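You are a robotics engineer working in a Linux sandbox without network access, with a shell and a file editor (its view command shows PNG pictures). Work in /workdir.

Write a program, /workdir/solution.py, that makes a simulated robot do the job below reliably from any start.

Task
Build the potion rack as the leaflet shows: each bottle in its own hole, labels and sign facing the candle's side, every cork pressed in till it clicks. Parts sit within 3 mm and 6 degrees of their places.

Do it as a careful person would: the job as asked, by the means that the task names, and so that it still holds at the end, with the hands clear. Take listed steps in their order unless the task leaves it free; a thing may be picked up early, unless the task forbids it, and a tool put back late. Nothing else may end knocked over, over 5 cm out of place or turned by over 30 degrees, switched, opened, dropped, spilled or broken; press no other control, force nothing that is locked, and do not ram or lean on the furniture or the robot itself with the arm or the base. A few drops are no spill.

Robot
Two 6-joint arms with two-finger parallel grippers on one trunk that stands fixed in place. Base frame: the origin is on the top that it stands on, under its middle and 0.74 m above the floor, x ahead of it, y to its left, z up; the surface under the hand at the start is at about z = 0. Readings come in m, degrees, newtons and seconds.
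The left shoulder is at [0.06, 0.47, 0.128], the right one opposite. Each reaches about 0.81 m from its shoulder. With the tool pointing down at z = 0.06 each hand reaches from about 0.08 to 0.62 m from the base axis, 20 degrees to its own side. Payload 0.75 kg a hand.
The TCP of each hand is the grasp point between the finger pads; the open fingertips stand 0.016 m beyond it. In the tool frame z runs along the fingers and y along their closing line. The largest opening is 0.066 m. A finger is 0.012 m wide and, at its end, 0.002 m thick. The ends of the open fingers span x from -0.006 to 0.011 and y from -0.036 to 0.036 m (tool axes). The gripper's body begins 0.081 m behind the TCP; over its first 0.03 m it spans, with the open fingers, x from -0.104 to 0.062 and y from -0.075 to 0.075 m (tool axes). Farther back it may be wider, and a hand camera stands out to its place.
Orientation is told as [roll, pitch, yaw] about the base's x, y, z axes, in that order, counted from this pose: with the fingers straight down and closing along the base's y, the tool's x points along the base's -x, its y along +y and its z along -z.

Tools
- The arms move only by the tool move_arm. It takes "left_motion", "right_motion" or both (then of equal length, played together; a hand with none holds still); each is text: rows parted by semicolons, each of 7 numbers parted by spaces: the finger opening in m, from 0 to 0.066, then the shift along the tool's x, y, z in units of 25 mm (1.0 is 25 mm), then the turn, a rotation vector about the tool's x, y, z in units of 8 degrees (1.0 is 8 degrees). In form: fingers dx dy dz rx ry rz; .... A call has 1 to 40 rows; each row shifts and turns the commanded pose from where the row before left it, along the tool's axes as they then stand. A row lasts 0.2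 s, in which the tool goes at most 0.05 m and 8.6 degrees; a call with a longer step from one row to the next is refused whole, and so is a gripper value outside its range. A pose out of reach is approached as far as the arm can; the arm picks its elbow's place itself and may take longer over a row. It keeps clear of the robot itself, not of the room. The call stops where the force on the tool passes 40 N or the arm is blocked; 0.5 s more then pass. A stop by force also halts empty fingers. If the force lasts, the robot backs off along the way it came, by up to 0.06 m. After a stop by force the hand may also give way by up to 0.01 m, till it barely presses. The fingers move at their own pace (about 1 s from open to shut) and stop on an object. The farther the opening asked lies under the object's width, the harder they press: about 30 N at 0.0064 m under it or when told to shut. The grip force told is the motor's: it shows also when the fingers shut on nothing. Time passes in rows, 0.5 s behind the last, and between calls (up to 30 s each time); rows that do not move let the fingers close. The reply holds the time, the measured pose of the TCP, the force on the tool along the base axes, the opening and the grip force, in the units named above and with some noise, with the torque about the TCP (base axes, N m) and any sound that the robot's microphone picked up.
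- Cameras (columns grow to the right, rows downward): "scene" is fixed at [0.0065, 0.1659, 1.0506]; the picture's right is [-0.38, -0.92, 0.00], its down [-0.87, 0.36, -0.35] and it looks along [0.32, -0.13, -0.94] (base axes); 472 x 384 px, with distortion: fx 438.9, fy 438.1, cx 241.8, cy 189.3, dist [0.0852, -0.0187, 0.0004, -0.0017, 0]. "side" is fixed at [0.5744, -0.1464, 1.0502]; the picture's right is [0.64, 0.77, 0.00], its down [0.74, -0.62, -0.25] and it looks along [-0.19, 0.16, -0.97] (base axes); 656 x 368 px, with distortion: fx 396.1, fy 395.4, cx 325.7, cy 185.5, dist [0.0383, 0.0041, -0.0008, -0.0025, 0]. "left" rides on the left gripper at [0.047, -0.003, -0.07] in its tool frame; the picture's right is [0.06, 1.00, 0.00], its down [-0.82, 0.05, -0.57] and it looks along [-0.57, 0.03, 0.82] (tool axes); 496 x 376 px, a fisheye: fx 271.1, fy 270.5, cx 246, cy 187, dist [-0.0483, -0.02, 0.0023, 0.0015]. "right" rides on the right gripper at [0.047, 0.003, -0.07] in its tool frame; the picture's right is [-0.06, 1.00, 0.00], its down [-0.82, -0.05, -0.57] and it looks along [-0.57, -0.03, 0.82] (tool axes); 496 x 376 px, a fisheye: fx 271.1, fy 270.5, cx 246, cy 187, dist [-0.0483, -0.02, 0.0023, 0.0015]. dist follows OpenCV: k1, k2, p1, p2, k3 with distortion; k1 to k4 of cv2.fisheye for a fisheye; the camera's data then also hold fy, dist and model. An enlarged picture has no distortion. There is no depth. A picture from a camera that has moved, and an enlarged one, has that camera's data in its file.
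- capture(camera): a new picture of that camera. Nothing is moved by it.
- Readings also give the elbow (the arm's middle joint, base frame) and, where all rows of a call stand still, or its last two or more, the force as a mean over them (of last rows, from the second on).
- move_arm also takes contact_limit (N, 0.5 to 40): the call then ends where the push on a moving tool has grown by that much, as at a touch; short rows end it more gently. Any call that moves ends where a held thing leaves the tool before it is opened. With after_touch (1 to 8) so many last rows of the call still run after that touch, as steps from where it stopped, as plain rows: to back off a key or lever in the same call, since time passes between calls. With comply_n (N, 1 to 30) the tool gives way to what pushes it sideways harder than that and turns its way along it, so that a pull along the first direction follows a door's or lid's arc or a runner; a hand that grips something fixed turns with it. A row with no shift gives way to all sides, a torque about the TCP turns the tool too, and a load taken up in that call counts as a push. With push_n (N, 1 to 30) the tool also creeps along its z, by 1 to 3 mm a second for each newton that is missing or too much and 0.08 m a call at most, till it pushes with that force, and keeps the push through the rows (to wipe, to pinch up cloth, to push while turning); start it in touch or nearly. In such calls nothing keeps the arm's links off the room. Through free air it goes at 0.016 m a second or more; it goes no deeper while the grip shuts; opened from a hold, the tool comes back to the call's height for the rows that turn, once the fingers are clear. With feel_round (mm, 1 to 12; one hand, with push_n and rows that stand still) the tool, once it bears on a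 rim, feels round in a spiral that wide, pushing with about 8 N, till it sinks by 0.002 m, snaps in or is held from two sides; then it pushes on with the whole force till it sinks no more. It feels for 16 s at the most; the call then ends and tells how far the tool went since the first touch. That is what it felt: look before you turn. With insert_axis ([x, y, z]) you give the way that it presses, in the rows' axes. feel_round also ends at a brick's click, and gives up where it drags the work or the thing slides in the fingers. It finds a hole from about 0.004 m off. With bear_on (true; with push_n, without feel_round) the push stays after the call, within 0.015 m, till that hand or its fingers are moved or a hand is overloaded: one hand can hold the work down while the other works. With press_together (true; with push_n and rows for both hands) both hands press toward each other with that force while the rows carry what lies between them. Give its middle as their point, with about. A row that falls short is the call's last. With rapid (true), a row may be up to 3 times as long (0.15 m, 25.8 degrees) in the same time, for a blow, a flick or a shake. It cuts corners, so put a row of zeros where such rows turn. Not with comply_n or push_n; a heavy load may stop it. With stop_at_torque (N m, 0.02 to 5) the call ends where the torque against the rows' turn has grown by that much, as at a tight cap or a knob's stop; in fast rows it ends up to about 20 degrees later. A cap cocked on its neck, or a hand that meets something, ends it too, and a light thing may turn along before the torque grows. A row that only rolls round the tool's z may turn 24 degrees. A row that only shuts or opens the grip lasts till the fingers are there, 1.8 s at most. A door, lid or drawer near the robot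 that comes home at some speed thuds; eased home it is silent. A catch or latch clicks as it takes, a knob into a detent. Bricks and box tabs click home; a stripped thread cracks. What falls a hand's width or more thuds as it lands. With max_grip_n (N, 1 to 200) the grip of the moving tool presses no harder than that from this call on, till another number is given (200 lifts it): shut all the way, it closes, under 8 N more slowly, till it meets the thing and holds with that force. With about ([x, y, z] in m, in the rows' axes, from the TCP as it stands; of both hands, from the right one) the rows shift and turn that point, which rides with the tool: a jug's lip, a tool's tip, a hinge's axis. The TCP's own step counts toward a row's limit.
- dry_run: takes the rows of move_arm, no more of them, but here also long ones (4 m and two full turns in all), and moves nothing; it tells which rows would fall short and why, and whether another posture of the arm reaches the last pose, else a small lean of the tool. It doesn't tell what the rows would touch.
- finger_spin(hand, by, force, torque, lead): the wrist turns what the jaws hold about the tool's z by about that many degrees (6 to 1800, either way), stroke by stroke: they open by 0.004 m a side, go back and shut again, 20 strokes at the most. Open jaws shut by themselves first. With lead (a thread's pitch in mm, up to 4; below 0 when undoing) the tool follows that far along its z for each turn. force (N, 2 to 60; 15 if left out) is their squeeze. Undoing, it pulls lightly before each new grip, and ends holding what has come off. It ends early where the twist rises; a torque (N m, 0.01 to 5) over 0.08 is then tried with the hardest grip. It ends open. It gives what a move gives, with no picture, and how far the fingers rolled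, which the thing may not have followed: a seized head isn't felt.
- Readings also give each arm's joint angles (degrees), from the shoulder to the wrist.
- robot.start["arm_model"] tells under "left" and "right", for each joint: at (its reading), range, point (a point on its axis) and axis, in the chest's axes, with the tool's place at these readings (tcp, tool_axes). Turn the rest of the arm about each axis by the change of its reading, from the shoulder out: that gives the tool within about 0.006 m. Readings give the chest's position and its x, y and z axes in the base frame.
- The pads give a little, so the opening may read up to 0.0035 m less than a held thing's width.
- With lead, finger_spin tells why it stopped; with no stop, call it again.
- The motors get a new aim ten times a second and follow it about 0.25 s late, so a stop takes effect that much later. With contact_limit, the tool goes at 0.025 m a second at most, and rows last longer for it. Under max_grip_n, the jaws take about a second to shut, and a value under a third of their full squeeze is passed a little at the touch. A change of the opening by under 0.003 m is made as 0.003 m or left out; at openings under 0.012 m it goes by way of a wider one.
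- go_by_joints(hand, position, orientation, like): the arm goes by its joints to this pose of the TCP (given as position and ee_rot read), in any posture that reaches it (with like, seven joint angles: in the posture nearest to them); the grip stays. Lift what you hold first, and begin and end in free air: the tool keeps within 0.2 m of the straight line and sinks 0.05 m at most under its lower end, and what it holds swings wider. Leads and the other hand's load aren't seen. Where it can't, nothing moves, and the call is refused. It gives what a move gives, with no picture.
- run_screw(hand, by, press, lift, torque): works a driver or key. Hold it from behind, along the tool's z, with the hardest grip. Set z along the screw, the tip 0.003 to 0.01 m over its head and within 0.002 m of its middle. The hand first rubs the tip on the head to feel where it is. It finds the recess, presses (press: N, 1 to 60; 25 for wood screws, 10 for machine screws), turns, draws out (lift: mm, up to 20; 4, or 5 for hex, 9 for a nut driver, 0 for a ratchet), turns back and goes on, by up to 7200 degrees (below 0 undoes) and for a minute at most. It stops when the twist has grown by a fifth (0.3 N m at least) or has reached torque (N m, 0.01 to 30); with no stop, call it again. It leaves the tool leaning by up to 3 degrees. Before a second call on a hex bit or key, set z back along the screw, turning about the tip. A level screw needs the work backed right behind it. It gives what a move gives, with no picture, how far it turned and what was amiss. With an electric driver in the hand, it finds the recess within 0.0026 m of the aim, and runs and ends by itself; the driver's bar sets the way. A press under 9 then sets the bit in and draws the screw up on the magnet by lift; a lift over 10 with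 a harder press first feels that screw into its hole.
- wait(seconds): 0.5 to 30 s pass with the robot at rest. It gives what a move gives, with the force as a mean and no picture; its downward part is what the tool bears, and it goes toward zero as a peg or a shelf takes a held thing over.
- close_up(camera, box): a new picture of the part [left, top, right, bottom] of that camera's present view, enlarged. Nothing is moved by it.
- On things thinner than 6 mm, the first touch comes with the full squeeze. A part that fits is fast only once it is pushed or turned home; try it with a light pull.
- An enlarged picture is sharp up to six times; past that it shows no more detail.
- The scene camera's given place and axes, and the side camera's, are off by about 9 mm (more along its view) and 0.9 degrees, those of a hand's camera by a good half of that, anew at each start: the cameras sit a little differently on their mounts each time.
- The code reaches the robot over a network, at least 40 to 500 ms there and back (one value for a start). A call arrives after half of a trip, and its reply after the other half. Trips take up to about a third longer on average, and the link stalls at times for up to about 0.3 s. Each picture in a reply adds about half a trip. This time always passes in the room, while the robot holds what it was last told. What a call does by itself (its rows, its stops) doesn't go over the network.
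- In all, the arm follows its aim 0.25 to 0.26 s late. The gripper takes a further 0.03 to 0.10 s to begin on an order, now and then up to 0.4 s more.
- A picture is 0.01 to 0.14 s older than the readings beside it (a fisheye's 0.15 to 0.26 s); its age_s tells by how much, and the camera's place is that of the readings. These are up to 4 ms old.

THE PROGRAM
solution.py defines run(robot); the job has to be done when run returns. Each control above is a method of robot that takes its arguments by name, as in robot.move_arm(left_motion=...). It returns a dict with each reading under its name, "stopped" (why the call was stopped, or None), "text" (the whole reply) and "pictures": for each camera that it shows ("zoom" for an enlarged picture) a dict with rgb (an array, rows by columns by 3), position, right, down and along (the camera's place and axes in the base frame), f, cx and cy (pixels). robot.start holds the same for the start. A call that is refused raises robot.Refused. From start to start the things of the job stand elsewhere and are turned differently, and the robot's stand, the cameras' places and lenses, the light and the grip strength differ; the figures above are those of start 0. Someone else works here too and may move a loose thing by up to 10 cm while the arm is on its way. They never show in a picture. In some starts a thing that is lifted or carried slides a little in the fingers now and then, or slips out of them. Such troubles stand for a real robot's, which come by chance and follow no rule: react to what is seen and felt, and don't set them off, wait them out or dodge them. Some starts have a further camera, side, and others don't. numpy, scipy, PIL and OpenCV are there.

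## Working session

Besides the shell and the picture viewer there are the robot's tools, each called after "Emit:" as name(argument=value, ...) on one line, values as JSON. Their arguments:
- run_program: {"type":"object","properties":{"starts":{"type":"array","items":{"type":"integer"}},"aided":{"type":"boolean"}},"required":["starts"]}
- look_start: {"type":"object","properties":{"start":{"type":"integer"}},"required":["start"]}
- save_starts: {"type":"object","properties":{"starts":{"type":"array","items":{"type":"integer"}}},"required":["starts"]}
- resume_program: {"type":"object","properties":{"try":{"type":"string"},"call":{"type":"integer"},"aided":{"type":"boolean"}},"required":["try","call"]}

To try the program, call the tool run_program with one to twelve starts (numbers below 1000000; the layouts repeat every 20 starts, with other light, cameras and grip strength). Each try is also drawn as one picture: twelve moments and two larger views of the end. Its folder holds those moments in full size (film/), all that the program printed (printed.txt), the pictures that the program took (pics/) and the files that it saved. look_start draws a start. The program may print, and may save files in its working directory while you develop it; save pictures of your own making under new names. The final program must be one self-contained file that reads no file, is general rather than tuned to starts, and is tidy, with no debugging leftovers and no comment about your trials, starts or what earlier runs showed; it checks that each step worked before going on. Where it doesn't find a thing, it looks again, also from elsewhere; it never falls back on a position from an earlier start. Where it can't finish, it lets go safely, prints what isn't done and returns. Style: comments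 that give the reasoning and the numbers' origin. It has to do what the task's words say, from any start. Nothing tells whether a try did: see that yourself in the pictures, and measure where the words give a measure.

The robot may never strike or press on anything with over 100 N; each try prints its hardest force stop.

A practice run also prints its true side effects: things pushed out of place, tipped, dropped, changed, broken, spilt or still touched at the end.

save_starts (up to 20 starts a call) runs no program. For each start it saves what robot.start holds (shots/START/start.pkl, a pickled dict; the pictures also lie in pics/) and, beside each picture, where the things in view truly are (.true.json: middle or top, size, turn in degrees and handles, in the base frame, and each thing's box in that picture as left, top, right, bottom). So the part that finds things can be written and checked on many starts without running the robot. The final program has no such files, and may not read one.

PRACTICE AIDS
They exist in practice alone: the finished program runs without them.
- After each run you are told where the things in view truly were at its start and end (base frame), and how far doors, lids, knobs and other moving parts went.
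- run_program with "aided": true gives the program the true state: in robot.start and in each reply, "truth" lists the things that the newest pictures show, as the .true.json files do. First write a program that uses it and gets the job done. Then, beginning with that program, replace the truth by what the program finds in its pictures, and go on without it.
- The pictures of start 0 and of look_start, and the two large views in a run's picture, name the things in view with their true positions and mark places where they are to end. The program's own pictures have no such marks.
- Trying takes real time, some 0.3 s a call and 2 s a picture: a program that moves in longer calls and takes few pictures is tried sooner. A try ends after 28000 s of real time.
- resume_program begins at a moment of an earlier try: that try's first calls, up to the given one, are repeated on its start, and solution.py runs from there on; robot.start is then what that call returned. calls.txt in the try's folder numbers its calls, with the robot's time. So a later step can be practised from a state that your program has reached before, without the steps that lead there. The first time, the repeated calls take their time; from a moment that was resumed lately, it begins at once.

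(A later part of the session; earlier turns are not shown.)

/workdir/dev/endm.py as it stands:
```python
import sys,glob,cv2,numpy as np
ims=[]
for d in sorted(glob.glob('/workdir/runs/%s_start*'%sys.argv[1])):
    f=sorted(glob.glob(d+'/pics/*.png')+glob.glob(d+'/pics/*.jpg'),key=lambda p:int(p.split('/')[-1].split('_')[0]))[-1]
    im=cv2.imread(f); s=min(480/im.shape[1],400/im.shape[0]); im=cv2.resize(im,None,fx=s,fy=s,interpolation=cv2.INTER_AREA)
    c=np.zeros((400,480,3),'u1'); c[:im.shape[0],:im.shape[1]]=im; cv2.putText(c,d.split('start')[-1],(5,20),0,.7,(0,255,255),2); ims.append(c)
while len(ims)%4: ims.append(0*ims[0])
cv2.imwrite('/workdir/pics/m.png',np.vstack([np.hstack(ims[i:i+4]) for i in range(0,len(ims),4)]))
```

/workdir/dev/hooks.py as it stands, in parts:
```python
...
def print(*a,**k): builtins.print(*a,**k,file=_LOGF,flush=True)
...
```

Emit:
run_program(starts=[236,237,238,239,240,241,242,243,244,245,246,247])

```text
start 236: the program ran to its end; ended at 1718 s after 1147 calls; force stops 0; side effects: none; picture: runs/104_start236/film.png
truly, at the start (base frame, m): rack end middle [0.46, 0.275, 0.069], turned -90.0 degrees; rack end middle [0.46, -0.305, 0.069], turned -90.0 degrees; holed shelf middle [0.237, -0.015, 0.018], turned -90.0 degrees; potion bottle middle [0.283, 0.253, 0.041], turned 16.0 degrees; potion bottle middle [0.418, -0.256, 0.041], turned -20.0 degrees; potion bottle middle [0.541, 0.271, 0.033], turned 88.0 degrees; potion bottle middle [0.246, -0.391, 0.033], turned -10.0 degrees; potions sign middle [0.47, -0.015, 0.027], turned -90.0 degrees; resin candle middle [0.285, -0.205, 0.038], turned 3.0 degrees; cork stopper middle [0.351, 0.354, 0.01], turned -100.0 degrees; cork stopper middle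 [0.197, -0.332, 0.018], turned -117.0 degrees; cork stopper middle [0.452, 0.241, 0.018], turned 100.0 degrees; cork stopper middle [0.497, -0.382, 0.01], turned 94.0 degrees; potion rack plinth middle [0.335, -0.015, 0.015], turned -90.0 degrees; potion project board middle [0.355, -0.015, 0.008], turned -90.0 degrees; potion leaflet middle [0.616, -0.015, 0.133], turned -90.0 degrees
truly, at the end (base frame, m): rack end middle [0.346, 0.082, 0.074], turned -90.0 degrees; rack end middle [0.347, -0.112, 0.074], turned -90.0 degrees; holed shelf middle [0.347, -0.015, 0.041], turned -90.0 degrees; potion bottle middle [0.347, 0.055, 0.054], turned -90.0 degrees; potion bottle middle [0.347, 0.009, 0.054], turned -90.0 degrees; potion bottle middle [0.348, -0.037, 0.054], turned -90.0 degrees; potion bottle middle [0.347, -0.084, 0.054], turned -90.0 degrees; potions sign middle [0.347, -0.015, 0.132], turned -90.0 degrees; resin candle middle [0.306, -0.077, 0.042], turned -27.0 degrees; cork stopper middle [0.347, 0.055, 0.089], turned 79.0 degrees; cork stopper middle [0.348, -0.037, 0.089], turned 135.0 degrees; cork stopper middle [0.347, 0.009, 0.089], turned 132.0 degrees; cork stopper middle [0.347, -0.084, 0.089], turned 64.0 degrees; purple t-shirt middle [0.333, 0.479, 0.032], its own corners (two of the hem, then the upper outer ends) [[0.254, 0.475, 0.001], [0.326, 0.483, 0.001], [0.382, 0.381, 0.001], [0.278, 0.556, 0.001]], the middle of its top edge [0.417, 0.457, 0.005], 20% lying open; cotton napkin middle [0.354, -0.488, 0.023], its own corners [[0.36, -0.498, 0.001], [0.314, -0.585, 0.001], [0.379, -0.514, 0.001], [0.401, -0.366, 0.001]], 21% lying open; potion rack plinth middle [0.335, -0.015, 0.015], turned -90.0 degrees
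Trying anew: the shelf does not go in

start 237: the program ran to its end; ended at 1504 s after 916 calls; force stops 0; side effects: none; picture: runs/104_start237/film.png
truly, at the start (base frame, m): rack end middle [0.46, 0.275, 0.069], turned -90.0 degrees; rack end middle [0.46, -0.305, 0.069], turned -90.0 degrees; holed shelf middle [0.237, -0.015, 0.018], turned -90.0 degrees; potion bottle middle [0.392, 0.178, 0.041], turned -47.0 degrees; potion bottle middle [0.083, -0.251, 0.033], turned -112.0 degrees; potion bottle middle [0.395, 0.294, 0.041], turned -101.0 degrees; potion bottle middle [0.379, -0.288, 0.041], turned -111.0 degrees; potions sign middle [0.47, -0.015, 0.027], turned -90.0 degrees; resin candle middle [0.244, -0.319, 0.038], turned -130.0 degrees; cork stopper middle [0.127, 0.104, 0.01], turned 172.0 degrees; cork stopper middle [0.496, -0.259, 0.018], turned 127.0 degrees; cork stopper middle [0.331, 0.297, 0.018], turned 158.0 degrees; cork stopper middle [0.453, -0.273, 0.018], turned 100.0 degrees; potion rack plinth middle [0.335, -0.015, 0.015], turned -90.0 degrees; potion project board middle [0.355, -0.015, 0.008], turned -90.0 degrees; potion leaflet middle [0.616, -0.015, 0.133], turned -90.0 degrees
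truly, at the end (base frame, m): rack end middle [0.346, 0.082, 0.074], turned -90.0 degrees; rack end middle [0.347, -0.113, 0.074], turned -90.0 degrees; holed shelf middle [0.347, -0.015, 0.041], turned -90.0 degrees; potion bottle middle [0.347, 0.054, 0.054], turned -90.0 degrees; potion bottle middle [0.347, 0.007, 0.054], turned -90.0 degrees; potion bottle middle [0.347, -0.038, 0.054], turned -90.0 degrees; potion bottle middle [0.348, -0.084, 0.054], turned -90.0 degrees; potions sign middle [0.347, -0.015, 0.132], turned -90.0 degrees; resin candle middle [0.305, -0.077, 0.042], turned 142.0 degrees; cork stopper middle [0.347, 0.007, 0.089], turned -68.0 degrees; cork stopper middle [0.347, -0.038, 0.089], turned 94.0 degrees; cork stopper middle [0.347, 0.054, 0.089], turned 18.0 degrees; cork stopper middle [0.348, -0.084, 0.089], turned 109.0 degrees; purple t-shirt middle [0.333, 0.479, 0.032], its own corners (two of the hem, then the upper outer ends) [[0.254, 0.475, 0.001], [0.326, 0.483, 0.001], [0.382, 0.381, 0.001], [0.278, 0.556, 0.001]], the middle of its top edge [0.417, 0.457, 0.005], 20% lying open; cotton napkin middle [0.354, -0.488, 0.023], its own corners [[0.36, -0.498, 0.001], [0.314, -0.584, 0.001], [0.379, -0.514, 0.001], [0.401, -0.366, 0.001]], 21% lying open; potion rack plinth middle [0.335, -0.015, 0.015], turned -90.0 degrees

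start 238: the program ran to its end; ended at 1270 s after 898 calls; force stops 0; side effects: none; picture: runs/104_start238/film.png
truly, at the start (base frame, m): rack end middle [0.46, 0.275, 0.069], turned -90.0 degrees; rack end middle [0.46, -0.305, 0.069], turned -90.0 degrees; holed shelf middle [0.237, -0.015, 0.018], turned -90.0 degrees; potion bottle middle [0.591, 0.321, 0.033], turned -68.0 degrees; potion bottle middle [0.592, -0.314, 0.033], turned -162.0 degrees; potion bottle middle [0.369, 0.18, 0.041], turned -105.0 degrees; potion bottle middle [0.397, -0.221, 0.041], turned -112.0 degrees; potions sign middle [0.47, -0.015, 0.027], turned -90.0 degrees; resin candle middle [0.217, -0.201, 0.038], turned 0.0 degrees; cork stopper middle [0.474, 0.307, 0.018], turned -16.0 degrees; cork stopper middle [0.327, -0.171, 0.018], turned -13.0 degrees; cork stopper middle [0.407, 0.122, 0.018], turned 28.0 degrees; cork stopper middle [0.46, -0.275, 0.018], turned 113.0 degrees; potion rack plinth middle [0.335, -0.015, 0.015], turned -90.0 degrees; potion project board middle [0.355, -0.015, 0.008], turned -90.0 degrees; potion leaflet middle [0.616, -0.015, 0.133], turned -90.0 degrees
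truly, at the end (base frame, m): rack end middle [0.347, 0.082, 0.074], turned -90.0 degrees; rack end middle [0.348, -0.112, 0.074], turned -90.0 degrees; holed shelf middle [0.348, -0.015, 0.041], turned -90.0 degrees; potion bottle middle [0.348, 0.054, 0.054], turned -90.0 degrees; potion bottle middle [0.348, 0.008, 0.054], turned -90.0 degrees; potion bottle middle [0.348, -0.038, 0.054], turned -90.0 degrees; potion bottle middle [0.349, -0.083, 0.054], turned -90.0 degrees; potions sign middle [0.348, -0.015, 0.132], turned -90.0 degrees; resin candle middle [0.307, -0.077, 0.042], turned -149.0 degrees; cork stopper middle [0.348, 0.054, 0.089], turned -168.0 degrees; cork stopper middle [0.348, -0.038, 0.089], turned -106.0 degrees; cork stopper middle [0.348, 0.008, 0.089], turned 71.0 degrees; cork stopper middle [0.349, -0.083, 0.089], turned 127.0 degrees; purple t-shirt middle [0.333, 0.479, 0.032], its own corners (two of the hem, then the upper outer ends) [[0.254, 0.475, 0.001], [0.326, 0.483, 0.001], [0.382, 0.381, 0.001], [0.278, 0.556, 0.001]], the middle of its top edge [0.417, 0.457, 0.005], 20% lying open; cotton napkin middle [0.354, -0.488, 0.023], its own corners [[0.36, -0.498, 0.001], [0.314, -0.585, 0.001], [0.379, -0.514, 0.001], [0.401, -0.366, 0.001]], 21% lying open; potion rack plinth middle [0.335, -0.015, 0.015], turned -90.0 degrees

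start 239: the program ran to its end; ended at 1563 s after 1170 calls; force stops 0; side effects: none; picture: runs/104_start239/film.png
truly, at the start (base frame, m): rack end middle [0.41, 0.225, 0.069], turned -90.0 degrees; rack end middle [0.41, -0.355, 0.069], turned -90.0 degrees; holed shelf middle [0.187, -0.065, 0.018], turned -90.0 degrees; potion bottle middle [0.391, 0.31, 0.015], turned 128.0 degrees; potion bottle middle [0.293, -0.233, 0.041], turned -109.0 degrees; potion bottle middle [0.351, 0.245, 0.041], turned 12.0 degrees; potion bottle middle [0.264, -0.364, 0.041], turned -38.0 degrees; potions sign middle [0.42, -0.065, 0.027], turned -90.0 degrees; resin candle middle [0.361, -0.439, 0.01], turned -1.0 degrees; cork stopper middle [0.392, 0.174, 0.018], turned -105.0 degrees; cork stopper middle [0.372, -0.313, 0.018], turned 75.0 degrees; cork stopper middle [0.163, 0.121, 0.018], turned -112.0 degrees; cork stopper middle [0.245, -0.228, 0.018], turned 85.0 degrees; potion rack plinth middle [0.285, -0.065, 0.015], turned -90.0 degrees; potion project board middle [0.305, -0.065, 0.008], turned -90.0 degrees; potion leaflet middle [0.566, -0.065, 0.133], turned -90.0 degrees
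truly, at the end (base frame, m): rack end middle [0.297, 0.033, 0.074], turned -90.0 degrees; rack end middle [0.298, -0.161, 0.074], turned -90.0 degrees; holed shelf middle [0.298, -0.064, 0.041], turned -90.0 degrees; potion bottle middle [0.298, 0.005, 0.054], turned -90.0 degrees; potion bottle middle [0.298, -0.041, 0.054], turned -90.0 degrees; potion bottle middle [0.298, -0.087, 0.054], turned -90.0 degrees; potion bottle middle [0.297, -0.133, 0.054], turned -90.0 degrees; potions sign middle [0.298, -0.064, 0.132], turned -90.0 degrees; resin candle middle [0.257, -0.126, 0.042], turned 35.0 degrees; cork stopper middle [0.298, 0.005, 0.089], turned 135.0 degrees; cork stopper middle [0.297, -0.133, 0.089], turned 108.0 degrees; cork stopper middle [0.298, -0.041, 0.089], turned -79.0 degrees; cork stopper middle [0.298, -0.087, 0.089], turned 12.0 degrees; purple t-shirt middle [0.283, 0.43, 0.031], its own corners (two of the hem, then the upper outer ends) [[0.204, 0.425, 0.001], [0.276, 0.433, 0.001], [0.332, 0.331, 0.001], [0.228, 0.506, 0.001]], the middle of its top edge [0.367, 0.407, 0.005], 20% lying open; cotton napkin middle [0.304, -0.538, 0.023], its own corners [[0.31, -0.548, 0.001], [0.265, -0.635, 0.001], [0.329, -0.564, 0.001], [0.352, -0.416, 0.001]], 21% lying open; potion rack plinth middle [0.285, -0.064, 0.015], turned -90.0 degrees

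start 240: the program ran to its end; ended at 1475 s after 1002 calls; force stops 0; side effects: none; picture: runs/104_start240/film.png
truly, at the start (base frame, m): rack end middle [0.46, 0.275, 0.069], turned -90.0 degrees; rack end middle [0.46, -0.305, 0.069], turned -90.0 degrees; holed shelf middle [0.237, -0.015, 0.018], turned -90.0 degrees; potion bottle middle [0.574, 0.299, 0.033], turned -45.0 degrees; potion bottle middle [0.211, -0.394, 0.033], turned -139.0 degrees; potion bottle middle [0.264, 0.26, 0.041], turned 153.0 degrees; potion bottle middle [0.486, -0.163, 0.041], turned -86.0 degrees; potions sign middle [0.47, -0.015, 0.027], turned -90.0 degrees; resin candle middle [0.563, -0.291, 0.03], turned 22.0 degrees; cork stopper middle [0.171, -0.088, 0.01], turned 13.0 degrees; cork stopper middle [0.219, -0.275, 0.018], turned 14.0 degrees; cork stopper middle [0.374, 0.2, 0.018], turned 121.0 degrees; cork stopper middle [0.305, -0.228, 0.018], turned 58.0 degrees; potion rack plinth middle [0.335, -0.015, 0.015], turned -90.0 degrees; potion project board middle [0.355, -0.015, 0.008], turned -90.0 degrees; potion leaflet middle [0.616, -0.015, 0.133], turned -90.0 degrees
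truly, at the end (base frame, m): rack end middle [0.346, 0.082, 0.074], turned -90.0 degrees; rack end middle [0.346, -0.112, 0.074], turned -90.0 degrees; holed shelf middle [0.346, -0.016, 0.041], turned -90.0 degrees; potion bottle middle [0.347, 0.054, 0.054], turned -90.0 degrees; potion bottle middle [0.347, 0.007, 0.054], turned -90.0 degrees; potion bottle middle [0.347, -0.039, 0.054], turned -90.0 degrees; potion bottle middle [0.346, -0.085, 0.054], turned -90.0 degrees; potions sign middle [0.347, -0.015, 0.132], turned -90.0 degrees; resin candle middle [0.305, -0.077, 0.042], turned 5.0 degrees; cork stopper middle [0.347, 0.007, 0.089], turned -121.0 degrees; cork stopper middle [0.346, -0.085, 0.089], turned -1.0 degrees; cork stopper middle [0.347, 0.054, 0.089], turned 15.0 degrees; cork stopper middle [0.347, -0.039, 0.089], turned -18.0 degrees; purple t-shirt middle [0.333, 0.479, 0.032], its own corners (two of the hem, then the upper outer ends) [[0.254, 0.475, 0.001], [0.326, 0.483, 0.001], [0.382, 0.381, 0.001], [0.278, 0.556, 0.001]], the middle of its top edge [0.417, 0.457, 0.005], 20% lying open; cotton napkin middle [0.354, -0.488, 0.023], its own corners [[0.36, -0.498, 0.001], [0.314, -0.585, 0.001], [0.379, -0.514, 0.001], [0.401, -0.366, 0.001]], 21% lying open; potion rack plinth middle [0.335, -0.015, 0.015], turned -90.0 degrees
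Trying anew: the candle does not go in

start 241: the program ran to its end; ended at 1468 s after 999 calls; force stops 0; side effects: none; picture: runs/104_start241/film.png
truly, at the start (base frame, m): rack end middle [0.46, 0.275, 0.069], turned -90.0 degrees; rack end middle [0.46, -0.305, 0.069], turned -90.0 degrees; holed shelf middle [0.237, -0.015, 0.018], turned -90.0 degrees; potion bottle middle [0.599, 0.247, 0.033], turned 117.0 degrees; potion bottle middle [0.357, -0.336, 0.041], turned 55.0 degrees; potion bottle middle [0.471, 0.232, 0.041], turned -99.0 degrees; potion bottle middle [0.109, -0.122, 0.033], turned -124.0 degrees; potions sign middle [0.47, -0.015, 0.027], turned -90.0 degrees; resin candle middle [0.46, -0.378, 0.008], turned -179.0 degrees; cork stopper middle [0.166, -0.018, 0.01], turned -148.0 degrees; cork stopper middle [0.454, -0.268, 0.018], turned -97.0 degrees; cork stopper middle [0.285, 0.156, 0.018], turned -116.0 degrees; cork stopper middle [0.437, -0.094, 0.018], turned 68.0 degrees; potion rack plinth middle [0.335, -0.015, 0.015], turned -90.0 degrees; potion project board middle [0.355, -0.015, 0.008], turned -90.0 degrees; potion leaflet middle [0.616, -0.015, 0.133], turned -90.0 degrees
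truly, at the end (base frame, m): rack end middle [0.347, 0.082, 0.074], turned -90.0 degrees; rack end middle [0.347, -0.112, 0.074], turned -90.0 degrees; holed shelf middle [0.347, -0.015, 0.041], turned -90.0 degrees; potion bottle middle [0.347, 0.054, 0.054], turned -90.0 degrees; potion bottle middle [0.347, 0.008, 0.054], turned -90.0 degrees; potion bottle middle [0.347, -0.039, 0.054], turned -90.0 degrees; potion bottle middle [0.347, -0.084, 0.054], turned -90.0 degrees; potions sign middle [0.347, -0.015, 0.132], turned -90.0 degrees; resin candle middle [0.306, -0.077, 0.042], turned -120.0 degrees; cork stopper middle [0.347, 0.008, 0.089], turned -59.0 degrees; cork stopper middle [0.347, -0.084, 0.089], turned -104.0 degrees; cork stopper middle [0.347, 0.054, 0.089], turned 168.0 degrees; cork stopper middle [0.347, -0.039, 0.089], turned 82.0 degrees; purple t-shirt middle [0.333, 0.479, 0.032], its own corners (two of the hem, then the upper outer ends) [[0.254, 0.475, 0.001], [0.326, 0.483, 0.001], [0.382, 0.381, 0.001], [0.278, 0.556, 0.001]], the middle of its top edge [0.417, 0.457, 0.005], 20% lying open; cotton napkin middle [0.354, -0.488, 0.023], its own corners [[0.36, -0.498, 0.001], [0.314, -0.584, 0.001], [0.379, -0.514, 0.001], [0.401, -0.366, 0.001]], 21% lying open; potion rack plinth middle [0.335, -0.015, 0.015], turned -90.0 degrees

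start 242: the program ran to its end; ended at 1637 s after 1116 calls; force stops 0; side effects: none; picture: runs/104_start242/film.png
truly, at the start (base frame, m): rack end middle [0.41, 0.225, 0.069], turned -90.0 degrees; rack end middle [0.41, -0.355, 0.069], turned -90.0 degrees; holed shelf middle [0.187, -0.065, 0.018], turned -90.0 degrees; potion bottle middle [0.545, 0.264, 0.033], turned 115.0 degrees; potion bottle middle [0.277, -0.384, 0.041], turned -90.0 degrees; potion bottle middle [0.407, 0.13, 0.041], turned -55.0 degrees; potion bottle middle [0.092, -0.14, 0.033], turned -40.0 degrees; potions sign middle [0.42, -0.065, 0.027], turned -90.0 degrees; resin candle middle [0.343, -0.345, 0.038], turned -7.0 degrees; cork stopper middle [0.205, 0.262, 0.018], turned -107.0 degrees; cork stopper middle [0.444, -0.321, 0.018], turned 57.0 degrees; cork stopper middle [0.255, 0.087, 0.018], turned 158.0 degrees; cork stopper middle [0.353, -0.188, 0.018], turned -80.0 degrees; potion rack plinth middle [0.285, -0.065, 0.015], turned -90.0 degrees; potion project board middle [0.305, -0.065, 0.008], turned -90.0 degrees; potion leaflet middle [0.566, -0.065, 0.133], turned -90.0 degrees
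truly, at the end (base frame, m): rack end middle [0.297, 0.032, 0.074], turned -90.0 degrees; rack end middle [0.297, -0.162, 0.074], turned -90.0 degrees; holed shelf middle [0.297, -0.065, 0.041], turned -90.0 degrees; potion bottle middle [0.298, 0.003, 0.054], turned -90.0 degrees; potion bottle middle [0.297, -0.043, 0.054], turned -90.0 degrees; potion bottle middle [0.297, -0.089, 0.054], turned -90.0 degrees; potion bottle middle [0.296, -0.134, 0.054], turned -90.0 degrees; potions sign middle [0.297, -0.065, 0.132], turned -90.0 degrees; resin candle middle [0.256, -0.127, 0.042], turned -83.0 degrees; cork stopper middle [0.298, 0.003, 0.089], turned -92.0 degrees; cork stopper middle [0.296, -0.134, 0.089], turned 70.0 degrees; cork stopper middle [0.297, -0.043, 0.089], turned -169.0 degrees; cork stopper middle [0.297, -0.089, 0.089], turned 74.0 degrees; purple t-shirt middle [0.283, 0.429, 0.032], its own corners (two of the hem, then the upper outer ends) [[0.204, 0.425, 0.001], [0.276, 0.433, 0.001], [0.332, 0.331, 0.001], [0.228, 0.506, 0.001]], the middle of its top edge [0.367, 0.407, 0.005], 20% lying open; cotton napkin middle [0.304, -0.538, 0.023], its own corners [[0.31, -0.548, 0.001], [0.264, -0.635, 0.001], [0.329, -0.564, 0.001], [0.351, -0.416, 0.001]], 21% lying open; potion rack plinth middle [0.285, -0.065, 0.015], turned -90.0 degrees
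Trying anew: the sign does not sit in its place

start 243: the program ran to its end; ended at 1259 s after 878 calls; force stops 0; side effects: none; picture: runs/104_start243/film.png
truly, at the start (base frame, m): rack end middle [0.46, 0.275, 0.069], turned -90.0 degrees; rack end middle [0.46, -0.305, 0.069], turned -90.0 degrees; holed shelf middle [0.237, -0.015, 0.018], turned -90.0 degrees; potion bottle middle [0.591, 0.251, 0.033], turned 141.0 degrees; potion bottle middle [0.316, -0.231, 0.041], turned -61.0 degrees; potion bottle middle [0.58, 0.322, 0.033], turned 30.0 degrees; potion bottle middle [0.512, -0.405, 0.033], turned -102.0 degrees; potions sign middle [0.47, -0.015, 0.027], turned -90.0 degrees; resin candle middle [0.469, -0.185, 0.038], turned 45.0 degrees; cork stopper middle [0.421, 0.191, 0.018], turned -19.0 degrees; cork stopper middle [0.394, -0.287, 0.018], turned -171.0 degrees; cork stopper middle [0.105, 0.049, 0.01], turned -32.0 degrees; cork stopper middle [0.421, -0.083, 0.018], turned -57.0 degrees; potion rack plinth middle [0.335, -0.015, 0.015], turned -90.0 degrees; potion project board middle [0.355, -0.015, 0.008], turned -90.0 degrees; potion leaflet middle [0.616, -0.015, 0.133], turned -90.0 degrees
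truly, at the end (base frame, m): rack end middle [0.347, 0.082, 0.074], turned -90.0 degrees; rack end middle [0.347, -0.112, 0.074], turned -90.0 degrees; holed shelf middle [0.347, -0.015, 0.041], turned -90.0 degrees; potion bottle middle [0.347, 0.054, 0.054], turned -90.0 degrees; potion bottle middle [0.348, 0.008, 0.054], turned -90.0 degrees; potion bottle middle [0.346, -0.039, 0.054], turned -90.0 degrees; potion bottle middle [0.348, -0.084, 0.054], turned -90.0 degrees; potions sign middle [0.347, -0.015, 0.132], turned -90.0 degrees; resin candle middle [0.306, -0.077, 0.042], turned -15.0 degrees; cork stopper middle [0.347, 0.054, 0.089], turned -138.0 degrees; cork stopper middle [0.348, -0.084, 0.089], turned -153.0 degrees; cork stopper middle [0.348, 0.008, 0.089], turned 105.0 degrees; cork stopper middle [0.346, -0.039, 0.089], turned -107.0 degrees; purple t-shirt middle [0.333, 0.479, 0.032], its own corners (two of the hem, then the upper outer ends) [[0.254, 0.475, 0.001], [0.326, 0.483, 0.001], [0.382, 0.381, 0.001], [0.278, 0.556, 0.001]], the middle of its top edge [0.417, 0.457, 0.005], 20% lying open; cotton napkin middle [0.354, -0.488, 0.023], its own corners [[0.36, -0.498, 0.001], [0.314, -0.584, 0.001], [0.379, -0.514, 0.001], [0.401, -0.366, 0.001]], 21% lying open; potion rack plinth middle [0.335, -0.015, 0.015], turned -90.0 degrees

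start 244: the program ran to its end; ended at 1617 s after 956 calls; force stops 0; side effects: none; picture: runs/104_start244/film.png
truly, at the start (base frame, m): rack end middle [0.46, 0.225, 0.069], turned -90.0 degrees; rack end middle [0.46, -0.355, 0.069], turned -90.0 degrees; holed shelf middle [0.237, -0.065, 0.018], turned -90.0 degrees; potion bottle middle [0.236, 0.254, 0.041], turned -106.0 degrees; potion bottle middle [0.295, -0.388, 0.041], turned -84.0 degrees; potion bottle middle [0.314, 0.29, 0.036], turned 29.0 degrees; potion bottle middle [0.231, -0.435, 0.015], turned -136.0 degrees; potions sign middle [0.47, -0.065, 0.027], turned -90.0 degrees; resin candle middle [0.339, -0.305, 0.038], turned 24.0 degrees; cork stopper middle [0.419, 0.298, 0.01], turned 130.0 degrees; cork stopper middle [0.398, -0.366, 0.018], turned 96.0 degrees; cork stopper middle [0.572, 0.226, 0.01], turned 41.0 degrees; cork stopper middle [0.334, -0.223, 0.018], turned -139.0 degrees; potion rack plinth middle [0.335, -0.065, 0.015], turned -90.0 degrees; potion project board middle [0.355, -0.065, 0.008], turned -90.0 degrees; potion leaflet middle [0.616, -0.065, 0.133], turned -90.0 degrees
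truly, at the end (base frame, m): rack end middle [0.347, 0.032, 0.074], turned -90.0 degrees; rack end middle [0.348, -0.162, 0.074], turned -90.0 degrees; holed shelf middle [0.347, -0.065, 0.041], turned -90.0 degrees; potion bottle middle [0.347, 0.004, 0.054], turned -89.0 degrees; potion bottle middle [0.347, -0.042, 0.054], turned -89.0 degrees; potion bottle middle [0.347, -0.088, 0.054], turned -89.0 degrees; potion bottle middle [0.348, -0.135, 0.054], turned -89.0 degrees; potions sign middle [0.348, -0.065, 0.132], turned -90.0 degrees; resin candle middle [0.307, -0.127, 0.042], turned 9.0 degrees; cork stopper middle [0.347, 0.004, 0.089], turned 101.0 degrees; cork stopper middle [0.348, -0.135, 0.089], turned 110.0 degrees; cork stopper middle [0.347, -0.042, 0.089], turned 12.0 degrees; cork stopper middle [0.347, -0.088, 0.089], turned 155.0 degrees; purple t-shirt middle [0.333, 0.43, 0.032], its own corners (two of the hem, then the upper outer ends) [[0.254, 0.425, 0.001], [0.326, 0.433, 0.001], [0.382, 0.331, 0.001], [0.278, 0.506, 0.001]], the middle of its top edge [0.417, 0.407, 0.005], 20% lying open; cotton napkin middle [0.354, -0.538, 0.023], its own corners [[0.36, -0.548, 0.001], [0.314, -0.634, 0.001], [0.379, -0.564, 0.001], [0.401, -0.416, 0.001]], 21% lying open; potion rack plinth middle [0.335, -0.065, 0.015], turned -90.0 degrees

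start 245: the program ran to its end; ended at 1670 s after 1133 calls; force stops 0; side effects: none; picture: runs/104_start245/film.png
truly, at the start (base frame, m): rack end middle [0.46, 0.275, 0.069], turned -90.0 degrees; rack end middle [0.46, -0.305, 0.069], turned -90.0 degrees; holed shelf middle [0.237, -0.015, 0.018], turned -90.0 degrees; potion bottle middle [0.489, 0.204, 0.041], turned -100.0 degrees; potion bottle middle [0.155, -0.353, 0.015], turned 108.0 degrees; potion bottle middle [0.276, 0.282, 0.041], turned -104.0 degrees; potion bottle middle [0.414, -0.147, 0.041], turned 101.0 degrees; potions sign middle [0.47, -0.015, 0.027], turned -90.0 degrees; resin candle middle [0.405, -0.27, 0.038], turned -135.0 degrees; cork stopper middle [0.149, -0.09, 0.01], turned 67.0 degrees; cork stopper middle [0.577, -0.267, 0.01], turned 175.0 degrees; cork stopper middle [0.512, 0.309, 0.018], turned 172.0 degrees; cork stopper middle [0.519, -0.262, 0.018], turned -136.0 degrees; potion rack plinth middle [0.335, -0.015, 0.015], turned -90.0 degrees; potion project board middle [0.355, -0.015, 0.008], turned -90.0 degrees; potion leaflet middle [0.616, -0.015, 0.133], turned -90.0 degrees
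truly, at the end (base frame, m): rack end middle [0.346, 0.082, 0.074], turned -90.0 degrees; rack end middle [0.347, -0.112, 0.074], turned -90.0 degrees; holed shelf middle [0.347, -0.016, 0.041], turned -90.0 degrees; potion bottle middle [0.347, 0.053, 0.054], turned -90.0 degrees; potion bottle middle [0.347, 0.007, 0.054], turned -90.0 degrees; potion bottle middle [0.346, -0.038, 0.054], turned -90.0 degrees; potion bottle middle [0.347, -0.085, 0.054], turned -90.0 degrees; potions sign middle [0.347, -0.016, 0.132], turned -90.0 degrees; resin candle middle [0.306, -0.077, 0.042], turned -178.0 degrees; cork stopper middle [0.347, 0.007, 0.089], turned -69.0 degrees; cork stopper middle [0.347, -0.085, 0.089], turned -168.0 degrees; cork stopper middle [0.347, 0.053, 0.089], turned 42.0 degrees; cork stopper middle [0.346, -0.038, 0.089], turned 165.0 degrees; purple t-shirt middle [0.333, 0.479, 0.032], its own corners (two of the hem, then the upper outer ends) [[0.254, 0.475, 0.001], [0.326, 0.483, 0.001], [0.382, 0.381, 0.001], [0.278, 0.556, 0.001]], the middle of its top edge [0.417, 0.457, 0.005], 20% lying open; cotton napkin middle [0.354, -0.488, 0.023], its own corners [[0.36, -0.498, 0.001], [0.314, -0.584, 0.001], [0.379, -0.514, 0.001], [0.401, -0.366, 0.001]], 21% lying open; potion rack plinth middle [0.335, -0.015, 0.015], turned -90.0 degrees
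Trying anew: stopped in row 6 (left hand): the held thing left the tool; the commanded pose is now the measured one
Trying anew: stopped in row 5 (right hand): the held thing left the tool; the commanded pose is now the measured one
Trying anew: the cork of the blue bottle has shifted in the fingers
Trying anew: the cork of the blue bottle does not go in

start 246: the program ran to its end; ended at 1465 s after 1093 calls; force stops 0; side effects: none; picture: runs/104_start246/film.png
truly, at the start (base frame, m): rack end middle [0.46, 0.275, 0.069], turned -90.0 degrees; rack end middle [0.46, -0.305, 0.069], turned -90.0 degrees; holed shelf middle [0.237, -0.015, 0.018], turned -90.0 degrees; potion bottle middle [0.144, 0.225, 0.015], turned 75.0 degrees; potion bottle middle [0.587, -0.27, 0.033], turned 95.0 degrees; potion bottle middle [0.495, 0.233, 0.041], turned -139.0 degrees; potion bottle middle [0.258, -0.31, 0.041], turned 91.0 degrees; potions sign middle [0.47, -0.015, 0.027], turned -90.0 degrees; resin candle middle [0.553, -0.368, 0.03], turned 77.0 degrees; cork stopper middle [0.352, 0.24, 0.018], turned 25.0 degrees; cork stopper middle [0.423, -0.163, 0.018], turned -66.0 degrees; cork stopper middle [0.402, 0.234, 0.018], turned 116.0 degrees; cork stopper middle [0.268, -0.148, 0.018], turned 73.0 degrees; potion rack plinth middle [0.335, -0.015, 0.015], turned -90.0 degrees; potion project board middle [0.355, -0.015, 0.008], turned -90.0 degrees; potion leaflet middle [0.616, -0.015, 0.133], turned -90.0 degrees
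truly, at the end (base frame, m): rack end middle [0.347, 0.081, 0.074], turned -90.0 degrees; rack end middle [0.347, -0.113, 0.074], turned -90.0 degrees; holed shelf middle [0.347, -0.016, 0.041], turned -90.0 degrees; potion bottle middle [0.347, 0.053, 0.054], turned -90.0 degrees; potion bottle middle [0.348, 0.007, 0.054], turned -90.0 degrees; potion bottle middle [0.347, -0.04, 0.054], turned -90.0 degrees; potion bottle middle [0.347, -0.086, 0.054], turned -90.0 degrees; potions sign middle [0.347, -0.015, 0.132], turned -90.0 degrees; resin candle middle [0.306, -0.078, 0.042], turned 32.0 degrees; cork stopper middle [0.347, 0.053, 0.089], turned 11.0 degrees; cork stopper middle [0.347, -0.086, 0.089], turned -44.0 degrees; cork stopper middle [0.348, 0.007, 0.089], turned 160.0 degrees; cork stopper middle [0.347, -0.04, 0.089], turned 74.0 degrees; purple t-shirt middle [0.333, 0.479, 0.032], its own corners (two of the hem, then the upper outer ends) [[0.254, 0.475, 0.001], [0.326, 0.483, 0.001], [0.382, 0.381, 0.001], [0.278, 0.556, 0.001]], the middle of its top edge [0.417, 0.457, 0.005], 20% lying open; cotton napkin middle [0.354, -0.488, 0.023], its own corners [[0.36, -0.498, 0.001], [0.314, -0.585, 0.001], [0.379, -0.514, 0.001], [0.401, -0.366, 0.001]], 21% lying open; potion rack plinth middle [0.335, -0.015, 0.015], turned -90.0 degrees

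start 247: the program ran to its end; ended at 1294 s after 852 calls; force stops 0; side effects: none; picture: runs/104_start247/film.png
truly, at the start (base frame, m): rack end middle [0.46, 0.275, 0.069], turned -90.0 degrees; rack end middle [0.46, -0.305, 0.069], turned -90.0 degrees; holed shelf middle [0.237, -0.015, 0.018], turned -90.0 degrees; potion bottle middle [0.384, 0.239, 0.041], turned 141.0 degrees; potion bottle middle [0.285, -0.192, 0.041], turned 148.0 degrees; potion bottle middle [0.393, 0.16, 0.041], turned -156.0 degrees; potion bottle middle [0.394, -0.314, 0.041], turned -43.0 degrees; potions sign middle [0.47, -0.015, 0.027], turned -90.0 degrees; resin candle middle [0.269, -0.331, 0.038], turned 27.0 degrees; cork stopper middle [0.272, 0.133, 0.018], turned 15.0 degrees; cork stopper middle [0.406, -0.111, 0.018], turned 142.0 degrees; cork stopper middle [0.558, 0.299, 0.01], turned -95.0 degrees; cork stopper middle [0.125, -0.102, 0.01], turned -164.0 degrees; potion rack plinth middle [0.335, -0.015, 0.015], turned -90.0 degrees; potion project board middle [0.355, -0.015, 0.008], turned -90.0 degrees; purple t-shirt middle [0.333, 0.479, 0.032], its own corners (two of the hem, then the upper outer ends) [[0.254, 0.475, 0.001], [0.326, 0.483, 0.001], [0.382, 0.381, 0.001], [0.278, 0.556, 0.001]], the middle of its top edge [0.417, 0.457, 0.005], 20% lying open
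truly, at the end (base frame, m): rack end middle [0.346, 0.082, 0.074], turned -90.0 degrees; rack end middle [0.347, -0.112, 0.074], turned -90.0 degrees; holed shelf middle [0.347, -0.014, 0.041], turned -90.0 degrees; potion bottle middle [0.346, 0.055, 0.054], turned -90.0 degrees; potion bottle middle [0.346, 0.009, 0.054], turned -90.0 degrees; potion bottle middle [0.347, -0.037, 0.054], turned -90.0 degrees; potion bottle middle [0.346, -0.083, 0.054], turned -90.0 degrees; potions sign middle [0.346, -0.014, 0.132], turned -90.0 degrees; resin candle middle [0.306, -0.077, 0.042], turned -65.0 degrees; cork stopper middle [0.346, 0.009, 0.089], turned 21.0 degrees; cork stopper middle [0.346, -0.083, 0.089], turned 99.0 degrees; cork stopper middle [0.346, 0.055, 0.089], turned -138.0 degrees; cork stopper middle [0.347, -0.037, 0.089], turned 84.0 degrees; purple t-shirt middle [0.333, 0.479, 0.032], its own corners (two of the hem, then the upper outer ends) [[0.254, 0.475, 0.001], [0.326, 0.483, 0.001], [0.382, 0.381, 0.001], [0.278, 0.556, 0.001]], the middle of its top edge [0.417, 0.457, 0.005], 20% lying open; cotton napkin middle [0.354, -0.488, 0.023], its own corners [[0.36, -0.498, 0.001], [0.314, -0.585, 0.001], [0.379, -0.514, 0.001], [0.401, -0.366, 0.001]], 21% lying open; potion rack plinth middle [0.334, -0.015, 0.015], turned -90.0 degrees
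Trying anew: the cork of the red bottle is not where it was
```

```bash
cd /workdir && python3 - <<'EOF'
import glob,cv2,numpy as np
ims=[]
for s in range(236,248):
    f=sorted(glob.glob(f'runs/104_start{s}/film/*.png'))[-1]; im=cv2.imread(f); h,w=im.shape[:2]
    c=im[int(h*.22):int(h*.72),int(w*.25):int(w*.75)]; c=cv2.resize(c,(480,390),interpolation=cv2.INTER_CUBIC); cv2.putText(c,str(s),(5,22),0,.8,(0,255,255),2); ims.append(c)
cv2.imwrite('pics/f.png',np.vstack([np.hstack(ims[i:i+4]) for i in range(0,12,4)])); print(h,w)
EOF
python3 dev/endm.py 104
```

```text
400 640
```

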